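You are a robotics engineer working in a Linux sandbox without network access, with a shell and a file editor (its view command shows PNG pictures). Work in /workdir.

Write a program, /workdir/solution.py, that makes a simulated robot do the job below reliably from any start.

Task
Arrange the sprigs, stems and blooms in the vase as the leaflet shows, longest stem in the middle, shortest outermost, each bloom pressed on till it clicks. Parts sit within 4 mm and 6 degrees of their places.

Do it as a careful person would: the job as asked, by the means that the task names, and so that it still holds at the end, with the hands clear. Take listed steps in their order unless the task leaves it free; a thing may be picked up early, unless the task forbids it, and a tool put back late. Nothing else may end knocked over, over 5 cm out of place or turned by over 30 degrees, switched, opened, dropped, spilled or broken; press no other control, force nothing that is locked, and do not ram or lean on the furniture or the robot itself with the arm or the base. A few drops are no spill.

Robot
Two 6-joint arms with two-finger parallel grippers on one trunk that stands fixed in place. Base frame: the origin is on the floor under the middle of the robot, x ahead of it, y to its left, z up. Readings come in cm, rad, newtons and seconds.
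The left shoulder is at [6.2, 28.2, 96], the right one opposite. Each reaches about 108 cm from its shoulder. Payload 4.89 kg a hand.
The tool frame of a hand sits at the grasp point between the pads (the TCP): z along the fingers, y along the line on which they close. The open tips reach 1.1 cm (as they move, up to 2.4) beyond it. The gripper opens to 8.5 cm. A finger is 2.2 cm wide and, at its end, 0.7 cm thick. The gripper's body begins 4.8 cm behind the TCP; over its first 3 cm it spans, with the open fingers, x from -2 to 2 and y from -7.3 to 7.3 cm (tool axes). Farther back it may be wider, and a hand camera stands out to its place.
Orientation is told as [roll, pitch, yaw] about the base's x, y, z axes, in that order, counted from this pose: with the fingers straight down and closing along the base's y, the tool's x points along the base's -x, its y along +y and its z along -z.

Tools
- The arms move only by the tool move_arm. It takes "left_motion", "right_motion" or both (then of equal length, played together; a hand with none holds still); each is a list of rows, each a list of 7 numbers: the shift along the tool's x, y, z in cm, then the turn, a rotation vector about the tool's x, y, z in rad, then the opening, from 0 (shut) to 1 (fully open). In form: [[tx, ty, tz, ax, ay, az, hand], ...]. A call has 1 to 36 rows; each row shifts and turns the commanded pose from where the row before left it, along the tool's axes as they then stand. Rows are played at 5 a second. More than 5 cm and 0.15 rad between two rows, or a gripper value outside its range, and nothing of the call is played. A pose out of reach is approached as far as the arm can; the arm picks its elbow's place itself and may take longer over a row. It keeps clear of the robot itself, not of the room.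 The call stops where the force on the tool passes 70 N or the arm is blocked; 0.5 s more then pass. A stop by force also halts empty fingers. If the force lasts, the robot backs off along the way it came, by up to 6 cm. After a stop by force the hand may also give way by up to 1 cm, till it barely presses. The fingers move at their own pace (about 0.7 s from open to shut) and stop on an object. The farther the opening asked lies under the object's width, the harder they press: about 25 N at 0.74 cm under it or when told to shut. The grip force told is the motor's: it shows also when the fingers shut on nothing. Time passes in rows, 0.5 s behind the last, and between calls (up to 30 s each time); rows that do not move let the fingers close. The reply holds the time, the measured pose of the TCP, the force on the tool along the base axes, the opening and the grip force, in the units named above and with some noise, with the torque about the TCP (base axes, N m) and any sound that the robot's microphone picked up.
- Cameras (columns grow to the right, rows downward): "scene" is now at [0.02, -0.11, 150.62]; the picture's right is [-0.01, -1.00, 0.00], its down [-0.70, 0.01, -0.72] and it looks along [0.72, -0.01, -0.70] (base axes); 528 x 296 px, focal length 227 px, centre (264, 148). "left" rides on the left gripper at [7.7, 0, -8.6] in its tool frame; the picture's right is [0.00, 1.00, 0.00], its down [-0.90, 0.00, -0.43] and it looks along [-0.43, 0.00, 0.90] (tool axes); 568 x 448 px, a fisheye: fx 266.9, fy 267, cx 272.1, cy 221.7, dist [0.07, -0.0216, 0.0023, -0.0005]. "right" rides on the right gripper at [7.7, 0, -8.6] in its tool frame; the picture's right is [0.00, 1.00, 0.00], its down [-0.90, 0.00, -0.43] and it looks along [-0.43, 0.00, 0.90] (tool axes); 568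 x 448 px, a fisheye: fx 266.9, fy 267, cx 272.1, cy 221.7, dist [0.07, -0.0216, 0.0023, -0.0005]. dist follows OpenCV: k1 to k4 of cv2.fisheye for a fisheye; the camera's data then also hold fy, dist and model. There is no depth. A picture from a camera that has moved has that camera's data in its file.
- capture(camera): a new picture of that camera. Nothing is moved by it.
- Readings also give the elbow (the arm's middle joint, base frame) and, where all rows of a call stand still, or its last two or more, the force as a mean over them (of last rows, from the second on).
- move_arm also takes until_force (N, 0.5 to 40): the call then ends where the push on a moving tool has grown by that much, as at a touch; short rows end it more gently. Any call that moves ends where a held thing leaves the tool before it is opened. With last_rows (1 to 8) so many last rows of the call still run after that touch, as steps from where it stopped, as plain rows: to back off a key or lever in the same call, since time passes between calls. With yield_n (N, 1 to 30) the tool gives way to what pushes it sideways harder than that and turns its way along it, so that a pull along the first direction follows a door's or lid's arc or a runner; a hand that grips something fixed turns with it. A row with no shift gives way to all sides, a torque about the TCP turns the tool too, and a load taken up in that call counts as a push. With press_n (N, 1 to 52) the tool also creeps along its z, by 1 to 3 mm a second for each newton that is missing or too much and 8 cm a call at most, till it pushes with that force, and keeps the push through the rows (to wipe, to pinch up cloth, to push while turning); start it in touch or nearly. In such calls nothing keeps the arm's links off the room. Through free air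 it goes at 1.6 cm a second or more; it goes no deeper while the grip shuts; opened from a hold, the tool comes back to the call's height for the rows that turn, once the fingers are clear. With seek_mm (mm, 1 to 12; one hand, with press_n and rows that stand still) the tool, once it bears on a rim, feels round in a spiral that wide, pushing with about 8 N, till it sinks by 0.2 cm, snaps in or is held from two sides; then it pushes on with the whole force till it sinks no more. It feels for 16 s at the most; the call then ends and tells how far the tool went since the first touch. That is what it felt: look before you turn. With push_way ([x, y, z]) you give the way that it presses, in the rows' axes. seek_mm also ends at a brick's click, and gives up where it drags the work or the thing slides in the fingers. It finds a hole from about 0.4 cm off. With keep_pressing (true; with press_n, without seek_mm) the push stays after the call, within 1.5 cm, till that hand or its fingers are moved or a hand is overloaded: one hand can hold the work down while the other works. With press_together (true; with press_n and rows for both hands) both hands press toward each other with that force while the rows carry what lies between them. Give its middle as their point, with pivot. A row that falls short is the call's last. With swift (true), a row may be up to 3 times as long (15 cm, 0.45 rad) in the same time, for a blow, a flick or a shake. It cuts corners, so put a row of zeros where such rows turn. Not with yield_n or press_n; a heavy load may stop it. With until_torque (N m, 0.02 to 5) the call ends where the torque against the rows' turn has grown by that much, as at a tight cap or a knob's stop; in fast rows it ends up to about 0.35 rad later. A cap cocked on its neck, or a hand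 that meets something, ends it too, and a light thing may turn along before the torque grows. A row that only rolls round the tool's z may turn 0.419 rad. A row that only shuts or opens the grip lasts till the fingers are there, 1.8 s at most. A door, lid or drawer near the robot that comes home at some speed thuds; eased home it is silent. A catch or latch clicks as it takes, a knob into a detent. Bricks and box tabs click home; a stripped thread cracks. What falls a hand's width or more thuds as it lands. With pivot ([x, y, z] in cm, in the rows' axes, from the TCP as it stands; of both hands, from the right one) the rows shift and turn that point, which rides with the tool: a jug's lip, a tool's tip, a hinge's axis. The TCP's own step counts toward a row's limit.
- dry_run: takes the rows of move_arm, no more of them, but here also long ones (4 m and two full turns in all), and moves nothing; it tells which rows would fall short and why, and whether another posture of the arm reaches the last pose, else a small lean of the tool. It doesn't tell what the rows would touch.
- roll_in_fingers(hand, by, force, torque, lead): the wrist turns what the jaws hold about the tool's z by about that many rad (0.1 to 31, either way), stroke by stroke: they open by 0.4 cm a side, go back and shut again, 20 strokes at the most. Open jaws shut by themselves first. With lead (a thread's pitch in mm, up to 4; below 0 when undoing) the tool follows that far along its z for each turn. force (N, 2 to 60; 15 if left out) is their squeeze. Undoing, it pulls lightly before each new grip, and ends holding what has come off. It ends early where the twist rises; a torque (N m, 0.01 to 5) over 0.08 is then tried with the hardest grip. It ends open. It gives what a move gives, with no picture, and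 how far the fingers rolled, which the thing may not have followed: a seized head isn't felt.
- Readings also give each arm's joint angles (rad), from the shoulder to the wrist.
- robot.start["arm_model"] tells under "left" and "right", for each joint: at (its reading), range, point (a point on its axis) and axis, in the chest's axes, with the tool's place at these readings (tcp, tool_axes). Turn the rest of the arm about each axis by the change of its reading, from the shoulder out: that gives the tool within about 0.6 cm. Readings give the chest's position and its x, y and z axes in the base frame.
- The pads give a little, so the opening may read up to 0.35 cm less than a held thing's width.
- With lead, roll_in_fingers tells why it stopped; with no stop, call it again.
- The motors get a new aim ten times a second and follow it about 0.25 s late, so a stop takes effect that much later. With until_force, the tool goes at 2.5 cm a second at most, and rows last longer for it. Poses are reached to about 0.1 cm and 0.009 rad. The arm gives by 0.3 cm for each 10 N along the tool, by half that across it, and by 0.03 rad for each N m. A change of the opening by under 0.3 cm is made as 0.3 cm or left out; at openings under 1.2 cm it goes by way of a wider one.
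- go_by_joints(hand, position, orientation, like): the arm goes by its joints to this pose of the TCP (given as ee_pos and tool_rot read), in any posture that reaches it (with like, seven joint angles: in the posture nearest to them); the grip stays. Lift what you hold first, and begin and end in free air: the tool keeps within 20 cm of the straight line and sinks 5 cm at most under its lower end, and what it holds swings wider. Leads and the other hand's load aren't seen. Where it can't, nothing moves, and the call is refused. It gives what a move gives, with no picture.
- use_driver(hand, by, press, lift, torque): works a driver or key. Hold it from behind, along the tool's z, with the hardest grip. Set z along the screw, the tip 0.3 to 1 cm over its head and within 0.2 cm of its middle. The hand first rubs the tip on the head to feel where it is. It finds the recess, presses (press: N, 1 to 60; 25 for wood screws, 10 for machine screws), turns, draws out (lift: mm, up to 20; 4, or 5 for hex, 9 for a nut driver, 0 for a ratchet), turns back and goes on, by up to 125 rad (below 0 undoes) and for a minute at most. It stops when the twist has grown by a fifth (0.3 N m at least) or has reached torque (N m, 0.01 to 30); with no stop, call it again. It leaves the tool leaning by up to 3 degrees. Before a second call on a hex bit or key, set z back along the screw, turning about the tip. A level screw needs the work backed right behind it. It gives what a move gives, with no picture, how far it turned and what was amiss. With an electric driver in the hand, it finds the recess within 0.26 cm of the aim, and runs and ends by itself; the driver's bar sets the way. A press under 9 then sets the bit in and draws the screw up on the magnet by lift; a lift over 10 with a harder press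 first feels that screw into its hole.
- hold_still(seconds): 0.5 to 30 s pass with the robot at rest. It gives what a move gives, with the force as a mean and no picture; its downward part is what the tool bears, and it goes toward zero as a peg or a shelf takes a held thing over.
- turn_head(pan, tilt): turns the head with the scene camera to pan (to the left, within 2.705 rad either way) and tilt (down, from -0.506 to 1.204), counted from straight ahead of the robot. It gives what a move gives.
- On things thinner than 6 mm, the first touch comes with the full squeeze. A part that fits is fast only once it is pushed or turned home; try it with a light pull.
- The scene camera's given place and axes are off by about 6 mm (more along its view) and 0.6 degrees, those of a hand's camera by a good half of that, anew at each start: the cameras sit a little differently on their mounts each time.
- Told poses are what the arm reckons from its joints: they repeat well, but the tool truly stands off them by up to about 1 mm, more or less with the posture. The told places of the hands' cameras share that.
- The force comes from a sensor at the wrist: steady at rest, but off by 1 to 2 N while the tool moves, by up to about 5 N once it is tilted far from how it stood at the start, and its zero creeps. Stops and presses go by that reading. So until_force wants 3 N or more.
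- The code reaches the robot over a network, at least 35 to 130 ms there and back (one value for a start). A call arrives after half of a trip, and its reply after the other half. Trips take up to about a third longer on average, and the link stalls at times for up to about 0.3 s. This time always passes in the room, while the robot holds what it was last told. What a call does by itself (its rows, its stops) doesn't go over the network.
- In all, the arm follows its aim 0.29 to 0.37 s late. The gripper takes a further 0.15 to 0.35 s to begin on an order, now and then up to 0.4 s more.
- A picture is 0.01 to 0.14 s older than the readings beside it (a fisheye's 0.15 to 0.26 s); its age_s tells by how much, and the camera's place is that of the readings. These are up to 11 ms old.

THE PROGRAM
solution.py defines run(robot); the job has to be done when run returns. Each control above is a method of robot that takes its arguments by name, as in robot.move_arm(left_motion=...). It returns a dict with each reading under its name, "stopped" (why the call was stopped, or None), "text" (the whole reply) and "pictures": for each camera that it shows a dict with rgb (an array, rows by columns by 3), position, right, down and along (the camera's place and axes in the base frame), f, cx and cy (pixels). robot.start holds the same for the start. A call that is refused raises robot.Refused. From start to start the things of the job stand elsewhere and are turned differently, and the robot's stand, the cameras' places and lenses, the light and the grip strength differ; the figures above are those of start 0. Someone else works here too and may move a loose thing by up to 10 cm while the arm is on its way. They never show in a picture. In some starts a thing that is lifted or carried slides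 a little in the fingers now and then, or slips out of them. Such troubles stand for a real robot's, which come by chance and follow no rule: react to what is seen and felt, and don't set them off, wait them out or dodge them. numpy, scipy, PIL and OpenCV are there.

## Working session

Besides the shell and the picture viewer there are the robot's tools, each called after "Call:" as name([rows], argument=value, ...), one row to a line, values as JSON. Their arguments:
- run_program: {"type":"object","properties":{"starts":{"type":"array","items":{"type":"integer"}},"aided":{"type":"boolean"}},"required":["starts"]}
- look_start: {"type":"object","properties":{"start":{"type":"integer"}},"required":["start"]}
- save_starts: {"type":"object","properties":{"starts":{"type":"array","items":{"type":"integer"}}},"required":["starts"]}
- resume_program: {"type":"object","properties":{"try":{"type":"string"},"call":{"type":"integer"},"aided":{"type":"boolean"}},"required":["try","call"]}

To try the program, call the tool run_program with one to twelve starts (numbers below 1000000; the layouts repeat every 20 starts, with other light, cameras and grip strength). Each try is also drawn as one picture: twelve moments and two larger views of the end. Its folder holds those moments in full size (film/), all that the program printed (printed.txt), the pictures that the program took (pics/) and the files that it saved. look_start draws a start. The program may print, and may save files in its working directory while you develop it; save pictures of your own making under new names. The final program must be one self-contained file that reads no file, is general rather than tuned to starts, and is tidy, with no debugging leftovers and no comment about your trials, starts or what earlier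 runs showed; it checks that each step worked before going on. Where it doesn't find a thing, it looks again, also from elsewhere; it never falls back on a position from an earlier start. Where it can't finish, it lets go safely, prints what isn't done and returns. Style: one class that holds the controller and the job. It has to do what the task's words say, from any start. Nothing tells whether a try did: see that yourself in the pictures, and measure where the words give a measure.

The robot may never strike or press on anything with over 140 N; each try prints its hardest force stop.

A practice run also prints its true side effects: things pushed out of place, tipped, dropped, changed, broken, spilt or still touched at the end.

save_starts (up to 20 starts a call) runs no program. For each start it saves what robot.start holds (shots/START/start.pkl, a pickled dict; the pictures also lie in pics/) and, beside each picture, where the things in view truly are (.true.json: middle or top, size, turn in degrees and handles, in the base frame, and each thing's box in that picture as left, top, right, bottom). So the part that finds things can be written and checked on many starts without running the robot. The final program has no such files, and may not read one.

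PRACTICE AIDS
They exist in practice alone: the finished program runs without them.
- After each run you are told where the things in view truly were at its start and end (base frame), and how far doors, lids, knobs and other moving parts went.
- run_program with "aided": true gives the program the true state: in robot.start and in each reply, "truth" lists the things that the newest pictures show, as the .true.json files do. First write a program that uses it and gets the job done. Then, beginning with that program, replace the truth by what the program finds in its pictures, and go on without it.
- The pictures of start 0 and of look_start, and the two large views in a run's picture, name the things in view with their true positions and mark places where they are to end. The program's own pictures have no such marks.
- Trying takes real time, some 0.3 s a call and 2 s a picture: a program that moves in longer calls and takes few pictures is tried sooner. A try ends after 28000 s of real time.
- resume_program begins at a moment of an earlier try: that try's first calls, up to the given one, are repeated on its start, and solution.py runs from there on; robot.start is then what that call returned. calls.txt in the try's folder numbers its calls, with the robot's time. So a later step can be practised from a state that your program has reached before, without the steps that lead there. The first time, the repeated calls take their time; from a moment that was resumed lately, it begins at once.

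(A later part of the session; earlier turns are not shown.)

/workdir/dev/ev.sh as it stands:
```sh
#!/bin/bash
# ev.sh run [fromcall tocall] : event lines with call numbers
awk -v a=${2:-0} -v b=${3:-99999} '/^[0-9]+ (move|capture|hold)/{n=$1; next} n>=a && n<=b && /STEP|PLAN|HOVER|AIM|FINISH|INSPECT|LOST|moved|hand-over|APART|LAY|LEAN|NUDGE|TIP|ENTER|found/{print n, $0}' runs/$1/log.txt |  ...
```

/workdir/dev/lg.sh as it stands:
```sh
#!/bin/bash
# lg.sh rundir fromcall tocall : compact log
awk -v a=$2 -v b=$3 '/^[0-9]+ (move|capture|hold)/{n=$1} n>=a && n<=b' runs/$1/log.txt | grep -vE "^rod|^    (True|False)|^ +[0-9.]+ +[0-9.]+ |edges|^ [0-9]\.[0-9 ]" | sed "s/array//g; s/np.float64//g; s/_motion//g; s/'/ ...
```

```bash
cd /workdir && for s in 30 33 34 35 37; do echo "=== $s"; dev/sm.sh 024_start$s | cut -c1-900; done
```

```text
=== 30

50 sprig: P1.2l A2 in
69 sprig: P3.1l A2 in
91 sprig: P4.7l A2 in LEFT@109
111 short: P2.7l Hinf HO A2 in
142 short: P2.7l Hinf HO A2 in
176 pink: P0.6l A2 0.59 L0.45 n L0.10
216 red: P0.2r A2 0.7 L0.19
241 medium: P3.2l Hinf HO A2 in
273 medium: P2.9l Hinf HO A2 in F0.3
318 yellow: P0.2l A2 -0.02 -0.05 -0.03 -0.05 -0.01 -0.04 -0.04 A2 0.56 L0.69 n L0.25
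392 purple: P0.3r A2 0.37 L0.68 n L1.04 n L0.56 n L0.13
457 long: P3.3l Hinf HO A2 in
489 orange: P1.1l A2 A4 0.5 L0.03 | 528 pink L0.45 n L0.09 | 548 red L0.03 | 552 yellow L0.22 | 556 purple L0.18 | 560 orange L0.46 n L0.47 n L0.24 | 596 pink L0.11 | 601 red L0.05 | 605 yellow L0.25 | 609 purple L0.38 n L0.44 n L0.11 | 637 orange L0.21 | 650 pink L0.05 | 655 red L0.11 | 659 yellow L0.26 | 663 purple L0.24 | 667 orange L0.24
=== 33

43 sprig: P1.2r A2 in
62 sprig: P1.2r A2 in
82 sprig: P6.8r A2 in
103 short: P2.6l Hinf HO A2 in
134 short: P2.5l A2 A2 in
162 pink: P0.4r A2 0.49 L0.38 n L0.09
202 red: P0.3r A2 0.54 L0.13
235 medium: P3.0l LEFT@240 LOST@240 P3.0l Hinf HO A2 in
279 medium: P2.9l LEFT@285 LOST@285 P2.9l Hinf HO A2 in F0.4
337 yellow: P0.3r A2 A4 0.43 NOCLICK PUSH0.3 L0.63 n L0.35 n L0.34 n L0.31 n L0.29
428 purple: P1.2r A2 0.44 L0.50 n L0.38 n L0.20
476 long: P3.0l Hinf HO A2 in
506 orange: P0.2l A2 0.58 L0.44 n L0.42 n L0.17 | 560 pink L0.13 | 564 red L0.01 | 568 yellow L0.51 n L0.04 | 582 purple L0.23 | 586 orange L0.50 n L0.51 n L0.58 n L0.44 n L0.61 | 649 pink L0.18 | 653 red L0.09 | 657 yellow L0.23 | 661 purple L0.25 | 665 orange L0.72 n L0.47 n L0.60 n L0.26 | 717 pink L0.14 | 721 red L0.02 | 725 yellow L0.08 | 729 purple L0.25 | 738 orange L0.08
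=== 34

43 sprig: P1.1r A2 in LEFT@62
64 sprig: P1.8l A2 Hinf Hinf Hinf Hinf Hinf Hinf Hinf Hinf LAY P11.0r Hinf HO THUD@102 LEFT@102 LOST@104 P3.1l A2 in
162 sprig: P0.0l P1.3l LAY P10.9r moved-sprig@182 P12.6l Hinf HO Hinf HO Hinf HO Hinf HO Hinf HO Hinf HO Hinf HO Hinf HO Hinf HO LAY P10.8l Hinf HO Hinf HO Hinf HO Hinf HO Hinf HO Hinf HO Hinf HO Hinf HO Hinf HO LAY P6.5l Hinf HO A2 in LEFT@431
433 short: P2.9l Hinf HO A2 in
464 short: P2.5l Hinf HO A2 in
496 pink: P1.1r A2x A4 0.59 L0.21
525 red: P0.3r A2 0.65 L0.09
550 medium: P3.3l Hinf HO A2 in
583 medium: P2.7l Hinf HO A2 in F0.4
625 yellow: P1.2l A2 0.39 L0.68 n L0.31 n L0.21
675 purple: P0.6l A2x A4 0.49 L0.81 n L0.07
715 long: P3.1l Hinf HO A2 in
747 orange: P0.6r A2 0.42 L0.77 n L0.29 n L0.09 | 797 pink L0.01 | 802 red L0.18 | 806 yellow L0.17 | 810 purple L0.20 | 814 orange L0.05
=== 35

43 sprig: P1.2r A2 in
65 sprig: P1.3r A2 in
85 sprig: P6.1l A2 in LEFT@106
108 short: P2.6l Hinf HO A2 in
138 short: P3.0l Hinf HO A2 in
169 pink: P0.3r A2 0.48 L0.27
195 red: P0.7l A2 0.57 L0.35 n L0.08
231 medium: P3.1l Hinf HO A2 in
261 medium: P3.7l Hinf HO A2 in
293 yellow: P1.4r A2 0.45 NOCLICK PUSH0.4 L0.57 n L0.25
345 purple: P1.0l A2 0.61 L0.40 n L0.13
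385 long: P3.5l Hinf HO A2 A4 in F0.0
429 orange: P0.6r A2x A4 0.58 L0.62 n TIP L0.15 | 484 pink L0.42 n L0.15 | 498 red L0.15 | 502 yellow L0.29 n L0.60 n L0.44 n L0.48 n L0.55 | 566 purple L0.17 | 570 orange L0.12 | 583 pink L0.43 n TIP L0.36 n TIP L0.09 | 626 red L0.16 | 630 yellow L0.59 n L0.57 n L0.53 n L1.92 n L2.07 | 685 purple L0.13 | 689 orange L0.67 n L0.71 n L0.11 | 726 pink L0.13 | 730 red L0.13 | 734 yellow L2.35 n L0.57 n L0.52 n L0.06 | 776 purple L0.11 | 780 orange L0.62 n L0.12 | 804 pink L0.08 | 808 red L0.14 | 812 yellow L0.11 | 816 purple L0.21 | 820 orange L0.04
=== 37

43 sprig: P1.2r A2 in
63 sprig: P10.6r P7.8r A2 in
95 sprig: P0.0l P2.4l LAY P7.1l A2 in
135 short: P2.7l Hinf HO A2 in
165 short: P2.8l Hinf HO A2 in
196 pink: P0.7r A2 0.43 L0.38 n L0.22
238 red: P0.6l A2 0.59 L0.56 n TIP L0.06
284 medium: P4.0l Hinf HO A2 in
319 medium: P4.1l Hinf HO A2 in
352 yellow: P0.6l A2 0.49 NOCLICK PUSH0.3 L0.81 n L0.66 n L0.42 n L0.22
425 purple: P1.1l A2 0.48 L0.55 n L0.09
462 long: P4.5l Hinf HO A2 in
494 orange: P1.0l A2 0.52 L0.45 n L0.54 n TIP L0.25 | 554 pink L0.31 n L0.31 n L0.21 | 586 red L0.09 | 590 yellow L0.23 | 595 purple L0.46 n TIP L0.07 | 619 orange L0.70 n L0.02 | 642 pink L0.27 | 646 red L0.09 | 651 yellow L0.22 | 655 purple L0.08 | 659 orange L0.03
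```

```bash
cd /workdir && for x in "24 168 173" "24 308 313" "28 256 260" "33 237 241" "33 281 286" "23 555 560"; do set -- $x; echo "== $1"; dev/lg.sh 024_start$1 $2 $3 260 | grep -v capture; done
```

```text
== 24
168 move t 408.9 {left: 12} | l [86.94, 38.7, 83.25] [0.003, 0.002, -0.039] F[-0.3, 0.1, 0.0] gap 1.88 0.0 
170 move t 412.1 {left: 6, until_force: 7} | l [86.87, 38.73, 77.72] [-0.005, 0.002, -0.038] F[0.2, 0.1, 0.5] gap 1.88 0.1 
171 move t 413.5 {left: 1} | l [86.87, 38.73, 77.73] [-0.005, 0.002, -0.038] F[0.0, -0.3, 0.3] gap 0.53 28.2 
172 move t 415.2 {left: 5} | l [86.84, 38.74, 82.73] [-0.005, 0.002, -0.038] F[0.5, -0.2, 0.0] gap 0.0 24.8 stopped in row 5 (left hand): the held thing left the tool; the commanded pose is now the measured one 
 LOST short 0.0
173 move t 416.6 {left: 1} | l [86.84, 38.74, 82.74] [-0.005, 0.002, -0.038] F[0.5, 0.1, 0.0] gap 1.2 0.0 
== 24
308 move t 736.5 {left: 13} | l [88.36, 34.3, 82.9] [0.002, 0.265, -0.033] F[0.3, 0.3, -0.1] gap 1.93 0.1 
310 move t 739.7 {left: 6, until_force: 7} | l [87.01, 34.16, 77.78] [0.002, 0.259, -0.042] F[0.3, 0.4, 0.6] gap 1.93 0.1 
311 move t 741.2 {left: 1} | l [87.01, 34.15, 77.77] [0.002, 0.259, -0.042] F[0.3, 0.6, 0.7] gap 0.53 28.5 
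312 move t 742.9 {left: 5} | l [87.04, 34.2, 82.78] [0.002, 0.257, -0.042] F[0.3, -0.3, 0.1] gap 0.0 22.7 stopped in row 5 (left hand): the held thing left the tool; the commanded pose is now the measured one 
 LOST medium 0.0
313 move t 744.5 {left: 1} | l [87.04, 34.18, 82.79] [0.002, 0.257, -0.042] F[0.3, 0.0, 0.5] gap 1.2 0.1 
== 28
257 move t 579.1 {left: 6, until_force: 7} | l [89.09, 26.05, 77.85] [0.002, -0.002, 0.147] F[0.0, 0.4, -0.5] gap 1.95 0.1 
258 move t 580.6 {left: 1} | l [89.08, 25.96, 77.86] [0.002, -0.002, 0.147] F[-0.2, 1.0, -0.6] gap 0.53 25.3 
259 move t 582.3 {left: 5} | l [89.08, 26.02, 82.85] [0.002, -0.002, 0.147] F[-0.8, 0.8, -0.9] gap 0.0 1.6 
 LOST medium 0.0
260 move t 583.5 {left: 1} | l [89.08, 26.01, 82.86] [0.002, -0.002, 0.147] F[-0.4, 0.5, -0.8] gap 1.19 0.1 
== 33
238 move t 572.6 {left: 6, until_force: 7} | l [77.54, 44.94, 77.62] [0.002, -0.012, -0.058] F[0.1, -0.4, 0.4] gap 1.88 0.2 
239 move t 574.1 {left: 1} | l [77.54, 44.96, 77.62] [0.002, -0.012, -0.058] F[0.2, -0.3, 0.2] gap 0.53 18.4 
240 move t 575.6 {left: 5} | l [77.57, 44.94, 82.57] [0.002, -0.012, -0.058] F[-0.2, -1.1, -1.1] gap 0.0 16.5 stopped in row 5 (left hand): the held thing left the tool; the commanded pose is now the measured one 
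 LOST medium 0.0
241 move t 576.9 {left: 1} | l [77.56, 44.94, 82.59] [0.002, -0.012, -0.058] F[0.2, -1.1, -0.9] gap 1.2 0.0 
== 33
281 move t 676.3 {left: 11} | l [76.74, 27.12, 83.23] [0.002, -0.003, -0.051] F[0.2, -0.8, -0.5] gap 1.88 0.1 
283 move t 679.4 {left: 6, until_force: 7} | l [76.59, 26.96, 77.67] [0.002, -0.003, -0.051] F[-0.3, -0.1, 0.0] gap 1.88 0.1 
284 move t 680.7 {left: 1} | l [76.59, 26.97, 77.68] [0.002, -0.003, -0.051] F[-0.4, 0.0, 0.1] gap 0.53 18.4 
285 move t 682.6 {left: 5} | l [76.59, 26.99, 82.67] [0.002, -0.003, -0.051] F[-0.2, -0.4, -1.3] gap 0.0 16.7 stopped in row 5 (left hand): the held thing left the tool; the commanded pose is now the measured one 
 LOST medium 0.0
286 move t 683.9 {left: 1} | l [76.59, 26.99, 82.67] [0.002, -0.003, -0.051] F[-0.1, -0.3, -1.1] gap 1.2 0.1 
== 23
556 move t 1350.4 {left: 6, until_force: 7} | l [81.79, -14.25, 78.62] [-0.003, -0.26, -0.651] F[-0.6, -0.1, 0.1] gap 6.28 0.1 
557 move t 1352.6 {left: 1} | l [81.79, -14.25, 78.66] [-0.003, -0.26, -0.651] F[-0.6, -0.2, -0.1] gap 4.8 27.5 
558 move t 1354.4 {left: 5} | l [81.79, -14.21, 83.64] [-0.003, -0.26, -0.651] F[-0.5, -0.1, -1.2] gap 4.8 28.2 
HOVER left 0.19442155229419963
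559 move t 1356.0 {left: 13} | l [84.24, -2.97, 93.44] [-0.003, -0.257, -0.48] F[-0.1, -0.7, -0.3] gap 0.36 1.8 stopped in row 4 (left hand): the held thing left the tool; the commanded pose is now the measured one 
 LOST orange 0.36
560 move t 1357.8 {left: 1} | l [84.25, -2.9, 93.42] [-0.002, -0.256, -0.478] F[0.0, -0.9, -0.6] gap 5.52 0.1 
```

```bash
cd /workdir && dev/lg.sh 024_start21 58 66 240 | grep -v capture; echo; dev/lg.sh 024_start28 106 112 240 | grep -v capture; echo; dev/ev.sh 024_start27 62 108; echo; dev/ev.sh 024_start34 64 260 170
```

```text
58 move t 138.1 {right: 3} | r [83.15, 7.43, 86.29] [0.012, -1.1, 0.355] F[-0.4, 0.8, 1.8] gap 0.52 29.8 
 settle [-0.02 -0.05 -0.01]
59 move t 139.4 {right: 3} | r [83.15, 7.43, 86.29] [0.012, -1.1, 0.355] F[-0.7, 0.5, 2.1] gap 0.52 29.6 
 settle [-0.02 -0.05 -0.01]
60 move t 140.7 {right: 3} | r [83.09, 7.37, 86.27] [0.012, -1.1, 0.355] F[-0.5, 0.6, 2.1] gap 0.52 29.3 
 settle [0.04 0.01 0.01]
61 move t 143.2 {right: 9, until_force: 6.0} | r [83.09, 7.39, 85.01] [0.012, -1.1, 0.355] F[-0.7, -0.2, 1.3] gap 0.52 29.6 
 ENTER [0. 0. 0.] True 0.92
62 move t 145.2 {right: 6, until_force: 6.0} | r [83.09, 7.37, 83.39] [0.012, -1.1, 0.355] F[-0.6, -0.1, 1.5] gap 0.52 29.1 
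63 move t 146.9 {right: 1} | r [83.08, 7.36, 83.4] [0.012, -1.1, 0.355] F[-0.9, -0.7, 1.4] gap 1.48 9.8 
64 move t 148.0 {right: 5} | r [80.55, 6.37, 84.73] [0.012, -1.1, 0.355] F[-0.2, 0.5, 1.9] gap 1.08 0.1 stopped in row 3 (right hand): the held thing left the tool; the commanded pose is now the measured one 
66 move t 149.5 {right: 1} | r [80.53, 6.37, 84.72] [0.012, -1.1, 0.355] F[0.1, 0.6, 1.8] gap 1.88 0.1 
 FINISH sprig False 1.0
STEP sprig 5 call 66 cpu 35
PLAN sprig [ 95.11 -17.96 74.87] [-0.05 -0.04 1. ] 1.7386169221493482 right [ 93.54 -18.38 80.66] [ 0.74 0.12 -0.66]

106 move t 237.4 {left: 3} | l [87.96, 9.98, 86.67] [0.028, -1.026, -1.606] F[6.2, 2.6, -4.5] gap 0.53 25.4 
 settle [ 0.05 0.05 -0.01]
107 move t 239.9 {left: 9, until_force: 6.0} | l [87.97, 10.07, 85.45] [0.028, -1.028, -1.606] F[6.9, 1.5, -4.2] gap 0.53 25.4 
 ENTER [0. 0. 0.] True 0.86
108 move t 241.8 {left: 6, until_force: 6.0} | l [88.03, 10.03, 83.7] [0.028, -1.026, -1.606] F[6.1, 2.7, -3.9] gap 0.53 25.3 
109 move t 243.1 {left: 1} | l [88.04, 10.05, 83.69] [0.011, -1.026, -1.592] F[6.6, 3.2, -3.7] gap 1.39 4.2 
110 move t 244.3 {left: 5} | l [88.05, 12.43, 85.1] [0.016, -1.028, -1.593] F[6.4, 1.8, -4.6] gap 1.19 0.2 stopped in row 3 (left hand): the held thing left the tool; the commanded pose is now the measured one 
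112 move t 245.8 {left: 1} | l [88.03, 12.43, 85.11] [0.015, -1.028, -1.595] F[6.5, 1.9, -4.8] gap 1.88 0.0 
 FINISH sprig False 1.0
STEP short 0 call 112 cpu 42
PLAN short [84.86 29.94 76.48] [0.99 0.14 0. ] 2.607168300176173 left [88.47 30.47 77.78] [ 0. 0. -1.]

62 FINISH sprig False 1.0
62 STEP sprig 5 call 62 cpu 36
62 PLAN sprig 86.31 -31.58 74.87 0.07 -0.02 1. 1.29 right 86.57 -30.69 80.69 0.08 -0.85 -0.53
67 HOVER right 0.96
72 AIM 2 expected -0. 0. 1. 84.47 4.45 82.13 seen -0.09 0.24 0.97 84.69 3.38 82.52
72 HOVER right inf
72 HOVER right inf
72 HOVER right inf
72 HOVER right inf
72 HOVER right inf
72 HOVER right inf
72 HOVER right inf
72 HOVER right inf
72 LAY 4.7, 71.65, -5.2 , 11.9, 92.7 , -28.45, 8.2, 93.39, 12.22, 11.6, 95.19, -25.89
84 found sprig 71.53 -5.29 74.36 0.21 0.97 0.11 71.55, -5.29, 74.26, 0.22, 0.97, 0.12, 1.0
84 PLAN sprig 71.55 -5.29 74.26 0.22 0.97 0.12 7.87 right 72.64 0.48 76.53 0.02 -0.41 -0.91
90 HOVER right 0.75
95 AIM 2 expected -0. 0. 1. 84.53 4.5 81.99 seen 0.03 0. 1. 84.49 4.41 82.41
104 ENTER 0. 0. 0. True 0.87

64 FINISH sprig False 1.0
64 STEP sprig 5 call 64 cpu 34
64 PLAN sprig 91.03 -19.36 74.9 -0.05 -0.04 1. 1.81 left 89.61 -18.93 80.72 0.65 -0.33 -0.68
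70 HOVER left 0.73
75 AIM 2 expected 0.01 -0. 1. 82.58 17.48 82.07 seen 0.35 -0.47 0.81 80.9 19.57 82.6 
75 HOVER left inf
75 HOVER left inf
75 HOVER left inf
75 HOVER left inf
75 HOVER left inf
75 HOVER left inf
75 HOVER left inf
75 HOVER left inf
75 LAY 4.6, 81.07, 0.82, 5.2, 77.82, 1.82, 6.0, 85.91, 7.05, 5.9, 91.9 , 19.64, 4.6, 89.7 , 5.17, 5.2, 93.29, 4.13
88 found sprig 89.85 4.81 74.37 -0.84 -0.54 0.09 89.93, 4.92, 74.33, -0.83, -0.54, 0.1 , 1.0
88 PLAN sprig 95.29 -5.57 74.34 0.7 -0.71 0.1 10.98 right 97. -8.07 76.68 0.25 0.11 -0.96
94 HOVER right inf
99 hand-over 0.81 0.47 0.35 72.49 28.02 91.7 0.81 0.47 0.34 72.28 27.97 91.7 
104 LOST sprig 0.0
133 found sprig 91.83 49.77 75.05 -0.77 0.64 0. None
139 found sprig 91.82 49.96 75.28 -0.78 0.63 0.01 92.09, 49.73, 75.2 , -0.78, 0.63, 0.02, 1.0
139 PLAN sprig 89.93 4.92 74.33 -0.83 -0.54 0.1 3.13 left 85.35 1.95 76.64 0.13 0.09 -0.99
145 HOVER left 0.87
151 AIM 2 expected 0. 0. 1. 82.76 17.36 82.03 seen 0. 0. 1. 82.62 17.11 82.24
157 ENTER 0. 0. 0. True 0.84
162 FINISH sprig False 1.0
162 STEP sprig 7 call 162 cpu 100
162 PLAN sprig 92.09 49.73 75.2 -0.78 0.63 0.02 inf left 90.89 49.36 75.22 0.16 0.99 0.01
162 PLAN sprig 92.09 49.73 75.2 -0.78 0.63 0.02 1.28 left 85.22 55.63 77.46 -0.1 -0.09 -0.99
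168 LAY 4.9, 91.1 , -2.07, 5.0, 93.57, 9.46, 4.8, 91. , 9.72, 4.8, 78.49, -1.3 , 7.5, 96.86, 22.35, 5.0, 74.8 , 23.95
179 found sprig 91.08 8.79 74.06 -0.3 -0.95 0.12 90.99, 8.91, 74.14, -0.27, -0.96, 0.09, 1.0
179 PLAN sprig 90.99 8.91 74.14 -0.27 -0.96 0.09 10.89 right 89.32 3.09 76.53 0.11 0.4 -0.91
182 moved sprig 90.99 8.91 74.14 0.0
188 found sprig 95.31 10.35 74.18 -0.05 -0.99 0.11 95.26, 10.37, 74.14, -0.05, -0.99, 0.11, 1.0
188 PLAN sprig 95.26 10.37 74.14 -0.05 -0.99 0.11 12.57 left 94.85 7.44 76.58 0.13 -0.12 -0.98
195 HOVER left inf
200 hand-over 0.89 -0.43 0.13 74.1 -13.02 87.99 0.89 -0.44 0.12 73.73 -12.94 88.07
205 HOVER left inf
211 hand-over 0.94 -0.25 0.23 79.77 -20.61 84.19 0.93 -0.27 0.24 80. -20.53 84.29
216 HOVER left inf
222 hand-over 0.92 -0.3 0.24 70.44 -4.46 83.75 0.93 -0.3 0.22 70.42 -4.5 83.91
227 HOVER left inf
233 hand-over 0.83 -0.47 0.31 85.42 2.23 86.47 0.83 -0.47 0.3 85.44 2.24 86.53
238 HOVER left inf
244 hand-over 0.81 -0.58 -0.02 70.25 -6.66 88.34 0.8 -0.59 -0.03 70.2 -6.58 88.26
247 HOVER left inf
253 hand-over 0.83 -0.35 0.43 83.66 -18.69 93.03 0.83 -0.37 0.41 83.59 -18.59 93.11
256 HOVER left inf
```

```bash
cd /workdir && dev/lg.sh 024_start34 188 212 200 | grep -v capture; cat dev/mock.py | head -60
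```

```text
 found sprig [95.31 10.35 74.18] [-0.05 -0.99 0.11] (([95.26, 10.37, 74.14]), ([-0.05, -0.99, 0.11]), (1.0))
PLAN sprig [95.26 10.37 74.14] [-0.05 -0.99 0.11] 12.57517174078958 left [94.85 7.44 76.58] [ 0.13 -0.12 -0.98]
189 move t 518.5 {right: 17} | r [56.58, -33.52, 113.44] [-0.019, -0.199, 0.004] F[0.3, 0.7, 0.6] gap 1.89 0.0 
190 move t 522.3 {left: 15} | l [94.2, 8.16, 81.98] [0.129, -0.108, -1.619] F[-0.9, 1.1, 1.3] gap 1.92 0.1 
192 move t 525.5 {left: 6, until_force: 7} | l [94.84, 7.51, 76.64] [0.129, -0.117, -1.62] F[-0.5, 0.7, 1.7] gap 1.92 0.1 
193 move t 527.3 {left: 9, until_force: 3.3} | l [94.84, 7.49, 76.64] [0.129, -0.117, -1.62] F[-0.6, 0.7, 2.6] gap 1.92 0.1 STOP6
194 move t 528.7 {left: 1} | l [94.84, 7.5, 76.64] [0.129, -0.117, -1.62] F[-0.8, 0.6, 1.6] gap 0.51 23.3 
195 move t 530.5 {left: 5} | l [94.85, 7.49, 81.57] [0.129, -0.117, -1.62] F[-0.7, 1.0, 0.5] gap 0.51 22.9 
HOVER left inf
196 move t 533.9 {left: 12} | l [77.38, -12.94, 89.96] [-0.757, -0.127, -0.448] F[-1.3, 2.5, 1.4] gap 0.51 23.8 
197 move t 536.8 {right: 9} | r [81.6, -18.8, 100.22] [0.379, -0.169, -0.031] F[-0.4, 0.5, 0.5] gap 1.89 0.1 
199 move t 541.0 {right: 15} | r [69.9, -21.42, 90.2] [0.019, -1.361, 0.765] F[-0.9, 0.3, 3.4] gap 1.89 0.0 
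 hand-over [ 0.89 -0.43 0.13 74.1 -13.02 87.99] [ 0.89 -0.44 0.12 73.73 -12.94 88.07]
201 move t 546.7 {right: 21} | r [80.25, -18.22, 95.37] [0.309, 0.386, -0.307] F[-0.5, -0.2, 0.4] gap 1.89 0.1 
202 move t 549.7 {right: 6, until_force: 7} | r [79.01, -16.2, 90.69] [0.311, 0.383, -0.309] F[2.4, -1.9, 3.4] gap 1.89 0.1 
203 move t 551.3 {right: 1} | r [79.06, -16.25, 90.66] [0.319, 0.38, -0.309] F[4.4, -3.1, 1.7] gap 1.05 25.9 
204 move t 552.7 {right: 1} | r [79.0, -16.23, 90.58] [0.316, 0.38, -0.307] F[2.3, -2.5, 2.0] gap 1.89 0.0 
205 move t 554.5 {right: 5} | r [80.24, -18.33, 95.36] [0.316, 0.382, -0.305] F[-0.6, -0.2, 0.4] gap 1.89 0.0 
HOVER left inf
206 move t 557.2 {right: 9} | r [56.64, -33.65, 113.5] [-0.02, -0.195, 0.002] F[0.5, 0.6, 0.0] gap 1.89 0.1 
207 move t 559.0 {left: 5} | l [83.03, -20.0, 86.63] [-0.653, -0.251, -0.251] F[-1.3, 3.0, 1.9] gap 0.51 23.9 
208 move t 565.7 {right: 28} | r [78.26, -28.72, 87.62] [-1.752, -0.527, -2.82] F[-2.1, -0.9, 4.7] gap 1.89 0.0 
210 move t 570.4 {right: 18} | r [82.8, -30.17, 82.93] [-0.011, 0.911, -1.586] F[-1.3, -0.1, 1.5] gap 1.89 0.0 
 hand-over [ 0.94 -0.25 0.23 79.77 -20.61 84.19] [ 0.93 -0.27 0.24 80. -20.53 84.29]
212 move t 574.9 {right: 16} | r [86.23, -24.93, 92.02] [0.4, 0.244, -0.08] F[-0.5, -0.3, 0.5] gap 1.89 0.1 
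# kinematic stand-in for the robot: no physics, no pictures
import pickle, numpy as np, json, sys
from scipy.spatial.transform import Rotation
def truth_of(s):
    T={}
    for c in ['scene','left','right']:
        for t in json.load(open(f'/workdir/shots/{s%20}/pics/000_{c}.true.json'))['things']: T[(t['name'],tuple(t['centre']))]=t
    return list(T.values())
class Mock:
    Refused=RuntimeError
    def __init__(s, n, cls):
        s.start=pickle.load(open(f'/workdir/shots/{n%20}/start.pkl','rb')); s.start['truth']=truth_of(n); s.cls=cls
        s.state={k:v for k,v in s.start.items() if k not in('pictures','truth')}; s.rows=0
    def move_arm(s, **kw):
        st=dict(s.state); n=0
        for h in ('left','right'):
            if h+'_motion' not in kw: continue
            R=Rotation.from_euler('xyz',st[h+'_tool_rot']).as_matrix()*[-1,1,-1]; p=np.array(st[h+'_ee_pos'],float)
            rows=kw[h+'_motion']; assert 1<=len(rows)<=36; n=len(rows)
            for r in rows:
                assert np.linalg.norm(r[:3])<=5 and np.linalg.norm(r[3:6])<=.15,r
                p=p+R@r[:3]; R=R@Rotation.from_rotvec(r[3:6]).as_matrix()
            T=np.eye(4);T[:3,:3]=R;T[:3,3]=p
            q=s.cls.inverse(h,T)[0]
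            if not np.isfinite(q[0]): print('MOCK: unreachable',h,p); q=np.delete(st[h+'_joint angles'],2)
            st[h+'_ee_pos']=p.tolist(); st[h+'_tool_rot']=Rotation.from_matrix(R*[-1,1,-1]).as_euler('xyz').tolist()
            st[h+'_joint angles']=np.insert(q,2,0).tolist(); st[h+'_finger_gap']=max(rows[-1][6]*8.5,0.5)
        st['time']=round(st['time']+n/5+.6,1); st['stopped']=None; st['text']=''; s.state=st
        return st
    def capture(s, camera): return dict(pictures={camera:s.start['pictures'][camera]})
```

```bash
cd /workdir && dev/lg.sh 024_start27 62 72 200 | grep -v capture; dev/lg.sh 024_start34 64 75 200 | grep -v capture;  dev/lg.sh 024_start34 99 106 260 | grep -v capture; grep -h "^AIM" runs/024_*/log.txt | sed -E "s/[][]/ /g" | awk '$NF!="None"{d=sqrt(($4-$11)^2+($5-$12)^2); if(d>.12) print}'
```

```text
62 move t 147.0 {right: 1} | r [81.82, 3.04, 85.86] [-0.003, 1.096, -1.286] F[1.0, 1.8, 0.8] gap 1.92 0.1 
 FINISH sprig False 1.0
STEP sprig 5 call 62 cpu 36
PLAN sprig [ 86.31 -31.58 74.87] [ 0.07 -0.02 1. ] 1.292707358443232 right [ 86.57 -30.69 80.69] [ 0.08 -0.85 -0.53]
63 move t 156.9 {right: 33} | r [86.1, -26.07, 83.69] [0.136, 1.012, 1.819] F[-1.7, -3.1, 0.4] gap 1.92 0.1 
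65 move t 160.1 {right: 6, until_force: 7} | r [86.55, -30.69, 80.68] [0.124, 1.012, 1.813] F[-2.0, -2.6, 0.6] gap 1.92 0.1 
66 move t 161.7 {right: 1} | r [86.53, -30.7, 80.68] [0.126, 1.012, 1.815] F[-2.4, -2.7, 0.2] gap 0.53 33.0 
67 move t 163.5 {right: 5} | r [86.54, -30.67, 85.66] [0.126, 1.012, 1.815] F[-1.4, -2.4, 0.0] gap 0.53 33.1 
HOVER right 0.9682514918565094
68 move t 171.5 {right: 33} | r [84.74, 3.42, 87.89] [0.009, 1.047, -1.274] F[1.8, 1.2, 0.8] gap 0.53 33.3 
69 move t 175.5 {left: 14} | l [91.42, 6.86, 85.26] [-1.014, 0.033, -0.044] F[-1.1, 2.6, 0.6] gap 1.89 0.2 
71 move t 180.7 {left: 19} | l [77.65, 5.69, 91.77] [0.0, -0.611, -0.265] F[-0.4, -1.7, 1.2] gap 1.89 0.0 
AIM 2 expected [-0. 0. 1. 84.47 4.45 82.13] seen [-0.09 0.24 0.97 84.69 3.38 82.52]
 vase [-0.01 -0.02 0.01 0. ] 9 0.13044767452208816
HOVER right inf
HOVER right inf
HOVER right inf
HOVER right inf
HOVER right inf
HOVER right inf
HOVER right inf
HOVER right inf
LAY [((4.7), ([71.65, -5.2 ])), ((11.9), ([ 92.7 , -28.45])), ((8.2), ([93.39, 12.22])), ((11.6), ([ 95.19, -25.89]))]
64 move t 151.5 {right: 1} | r [73.86, 12.66, 84.68] [-0.01, -1.105, 0.511] F[-0.6, 0.3, 3.2] gap 1.89 0.0 
 FINISH sprig False 1.0
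STEP sprig 5 call 64 cpu 34
PLAN sprig [ 91.03 -19.36 74.9 ] [-0.05 -0.04 1. ] 1.8132439162868854 left [ 89.61 -18.93 80.72] [ 0.65 -0.33 -0.68]
65 move t 157.8 {right: 17} | r [56.5, -33.57, 113.44] [-0.019, -0.199, 0.002] F[0.2, 0.6, 0.6] gap 1.89 0.1 
66 move t 162.2 {left: 18} | l [86.09, -17.11, 84.45] [0.087, -0.813, -0.588] F[-1.4, 2.6, 3.1] gap 1.97 0.1 
68 move t 165.4 {left: 6, until_force: 7} | l [89.56, -18.94, 80.68] [0.087, -0.813, -0.588] F[-1.5, 2.5, 2.6] gap 1.97 0.0 
69 move t 167.1 {left: 1} | l [89.58, -18.92, 80.71] [0.087, -0.813, -0.588] F[-1.2, 2.6, 2.8] gap 0.51 23.7 
70 move t 168.9 {left: 5} | l [89.65, -18.9, 85.69] [0.087, -0.813, -0.588] F[-1.2, 2.3, 1.9] gap 0.51 23.4 
HOVER left 0.7359775608907699
71 move t 172.7 {left: 14} | l [81.83, 18.51, 87.94] [-0.006, -0.782, -0.932] F[-1.5, 2.8, 2.8] gap 0.51 23.9 
72 move t 176.8 {right: 15} | r [80.67, 9.97, 89.73] [0.008, -0.83, 1.297] F[-1.1, -0.9, 2.3] gap 1.89 0.0 
74 move t 183.0 {right: 24} | r [73.26, 11.28, 90.55] [1.155, -0.468, -1.337] F[-0.7, 1.2, 2.8] gap 1.89 0.0 
AIM 2 expected [ 0.01 -0. 1. 82.58 17.48 82.07] seen [ 0.35 -0.47 0.81 80.9 19.57 82.6 ]
 vase [ 0.09 0.08 -0.12 -0.01] 12 0.3736061804960929
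HOVER left inf
HOVER left inf
HOVER left inf
HOVER left inf
HOVER left inf
HOVER left inf
HOVER left inf
HOVER left inf
LAY [((4.6), ([81.07, 0.82])), ((5.2), ([77.82, 1.82])), ((6.0), ([85.91, 7.05])), ((5.9), ([91.9 , 19.64])), ((4.6), ([89.7 , 5.17])), ((5.2), ([93.29, 4.13]))]
 hand-over [ 0.81 0.47 0.35 72.49 28.02 91.7 ] [ 0.81 0.47 0.34 72.28 27.97 91.7 ]
100 move t 258.1 {left: 7} | l [76.73, 33.06, 100.59] [-0.323, 0.152, 0.359] F[-0.3, 1.6, 1.0] gap 1.89 0.1 
101 move t 261.1 {left: 6, until_force: 7} | l [76.53, 31.26, 95.63] [-0.318, 0.152, 0.365] F[0.0, 3.7, 5.5] gap 1.89 0.1 
102 move t 263.0 {left: 1} | l [76.74, 31.28, 95.64] [-0.319, 0.147, 0.366] F[0.1, 2.0, 2.2] gap 0.0 21.1 stopped in row 1 (left hand): the held thing left the tool; the commanded pose is now the measured one [heard: thud]
103 move t 264.4 {left: 1} | l [76.73, 31.28, 95.61] [-0.319, 0.147, 0.366] F[-0.5, 1.4, 0.9] gap 1.89 0.0 
104 move t 266.2 {left: 5} | l [76.8, 33.15, 100.77] [-0.319, 0.147, 0.366] F[-0.5, 1.1, 0.5] gap 1.89 0.0 
 LOST sprig 0.0
105 move t 267.6 {right: 1} | r [75.19, 28.03, 94.36] [0.71, -0.349, 0.536] F[-1.1, -0.8, 2.0] gap 1.19 0.1 
106 move t 269.1 {right: 1} | r [75.19, 28.03, 94.36] [0.71, -0.349, 0.536] F[-1.1, -0.7, 2.0] gap 1.89 0.0 
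AIM 2 expected  -0.    0.    1.   84.47  4.45 82.13  seen  -0.09  0.24  0.97 84.69  3.38 82.52 
AIM 2 expected  -0.   -0.    1.   90.54 12.02 89.43  seen   0.12  0.29  0.95 90.6  11.81 89.69 
AIM 4 expected   0.   -0.    1.   90.63 12.06 89.31  seen  -0.22 -0.03  0.98 90.88 12.09 89.23 
AIM 2 expected  -0.   -0.    1.   78.72 13.68 92.36  seen  -0.2   0.02  0.98 78.83 13.83 92.74 
AIM 4 expected  -0.2   0.02  0.98 78.82 13.85 92.73  seen  -0.03 -0.01  1.   78.84 13.85 92.67 
AIM 2 expected   0.    0.    1.   82.61 13.18 95.21  seen   0.05  0.14  0.99 82.68 13.22 95.39 
AIM 2 expected  -0.    0.    1.   80.6   2.08 89.18  seen   0.06 -0.11  0.99 80.38  2.22 89.46 
AIM 2 expected   0.01 -0.    1.   82.58 17.48 82.07  seen   0.35 -0.47  0.81 80.9  19.57 82.6  
AIM 4 expected  -0.   -0.    1.   75.73  9.01 92.22  seen  -0.12  0.05  0.99 75.84  8.8  92.32 
```

```bash
cd /workdir; wc -l src/* dev/*
```

```text
    112 src/00_head.py
     67 src/10_init.py
    298 src/20_arms.py
    156 src/30_cam.py
    105 src/40_vase.py
     98 src/45_boards.py
    119 src/50_rod.py
     65 src/52_bloom.py
    116 src/55_parts.py
    145 src/60_track.py
    148 src/70_plan.py
    452 src/80_job.py
      2 src/99_run.py
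     16 dev/NOTES.md
     15 dev/a1.py
     35 dev/a2.py
     21 dev/a3.py
     68 dev/base.py
      3 dev/build.sh
      8 dev/cm.py
     32 dev/dbg.py
     17 dev/e1.py
     28 dev/e2.py
     52 dev/e3.py
     34 dev/e4.py
     14 dev/ed.py
      3 dev/ev.sh
     59 dev/kin.py
      9 dev/lab.py
     20 dev/lean.py
      3 dev/lg.sh
     12 dev/lst.py
   6723 dev/m.png
   3368 dev/m2.png
     30 dev/mock.py
     14 dev/mont.py
     12 dev/mp.py
     27 dev/near.py
     46 dev/off.py
     69 dev/per.py
     54 dev/rm.py
     23 dev/rod.py
  14103 dev/sheet.png
      9 dev/sm.sh
   1883 dev/sol.py
     33 dev/t1.py
     13 dev/t2.py
     50 dev/t3.py
     34 dev/t4.py
     14 dev/t5.py
    102 dev/t_phys.py
     17 dev/tw.py
     26 dev/why.py
  28982 total
```

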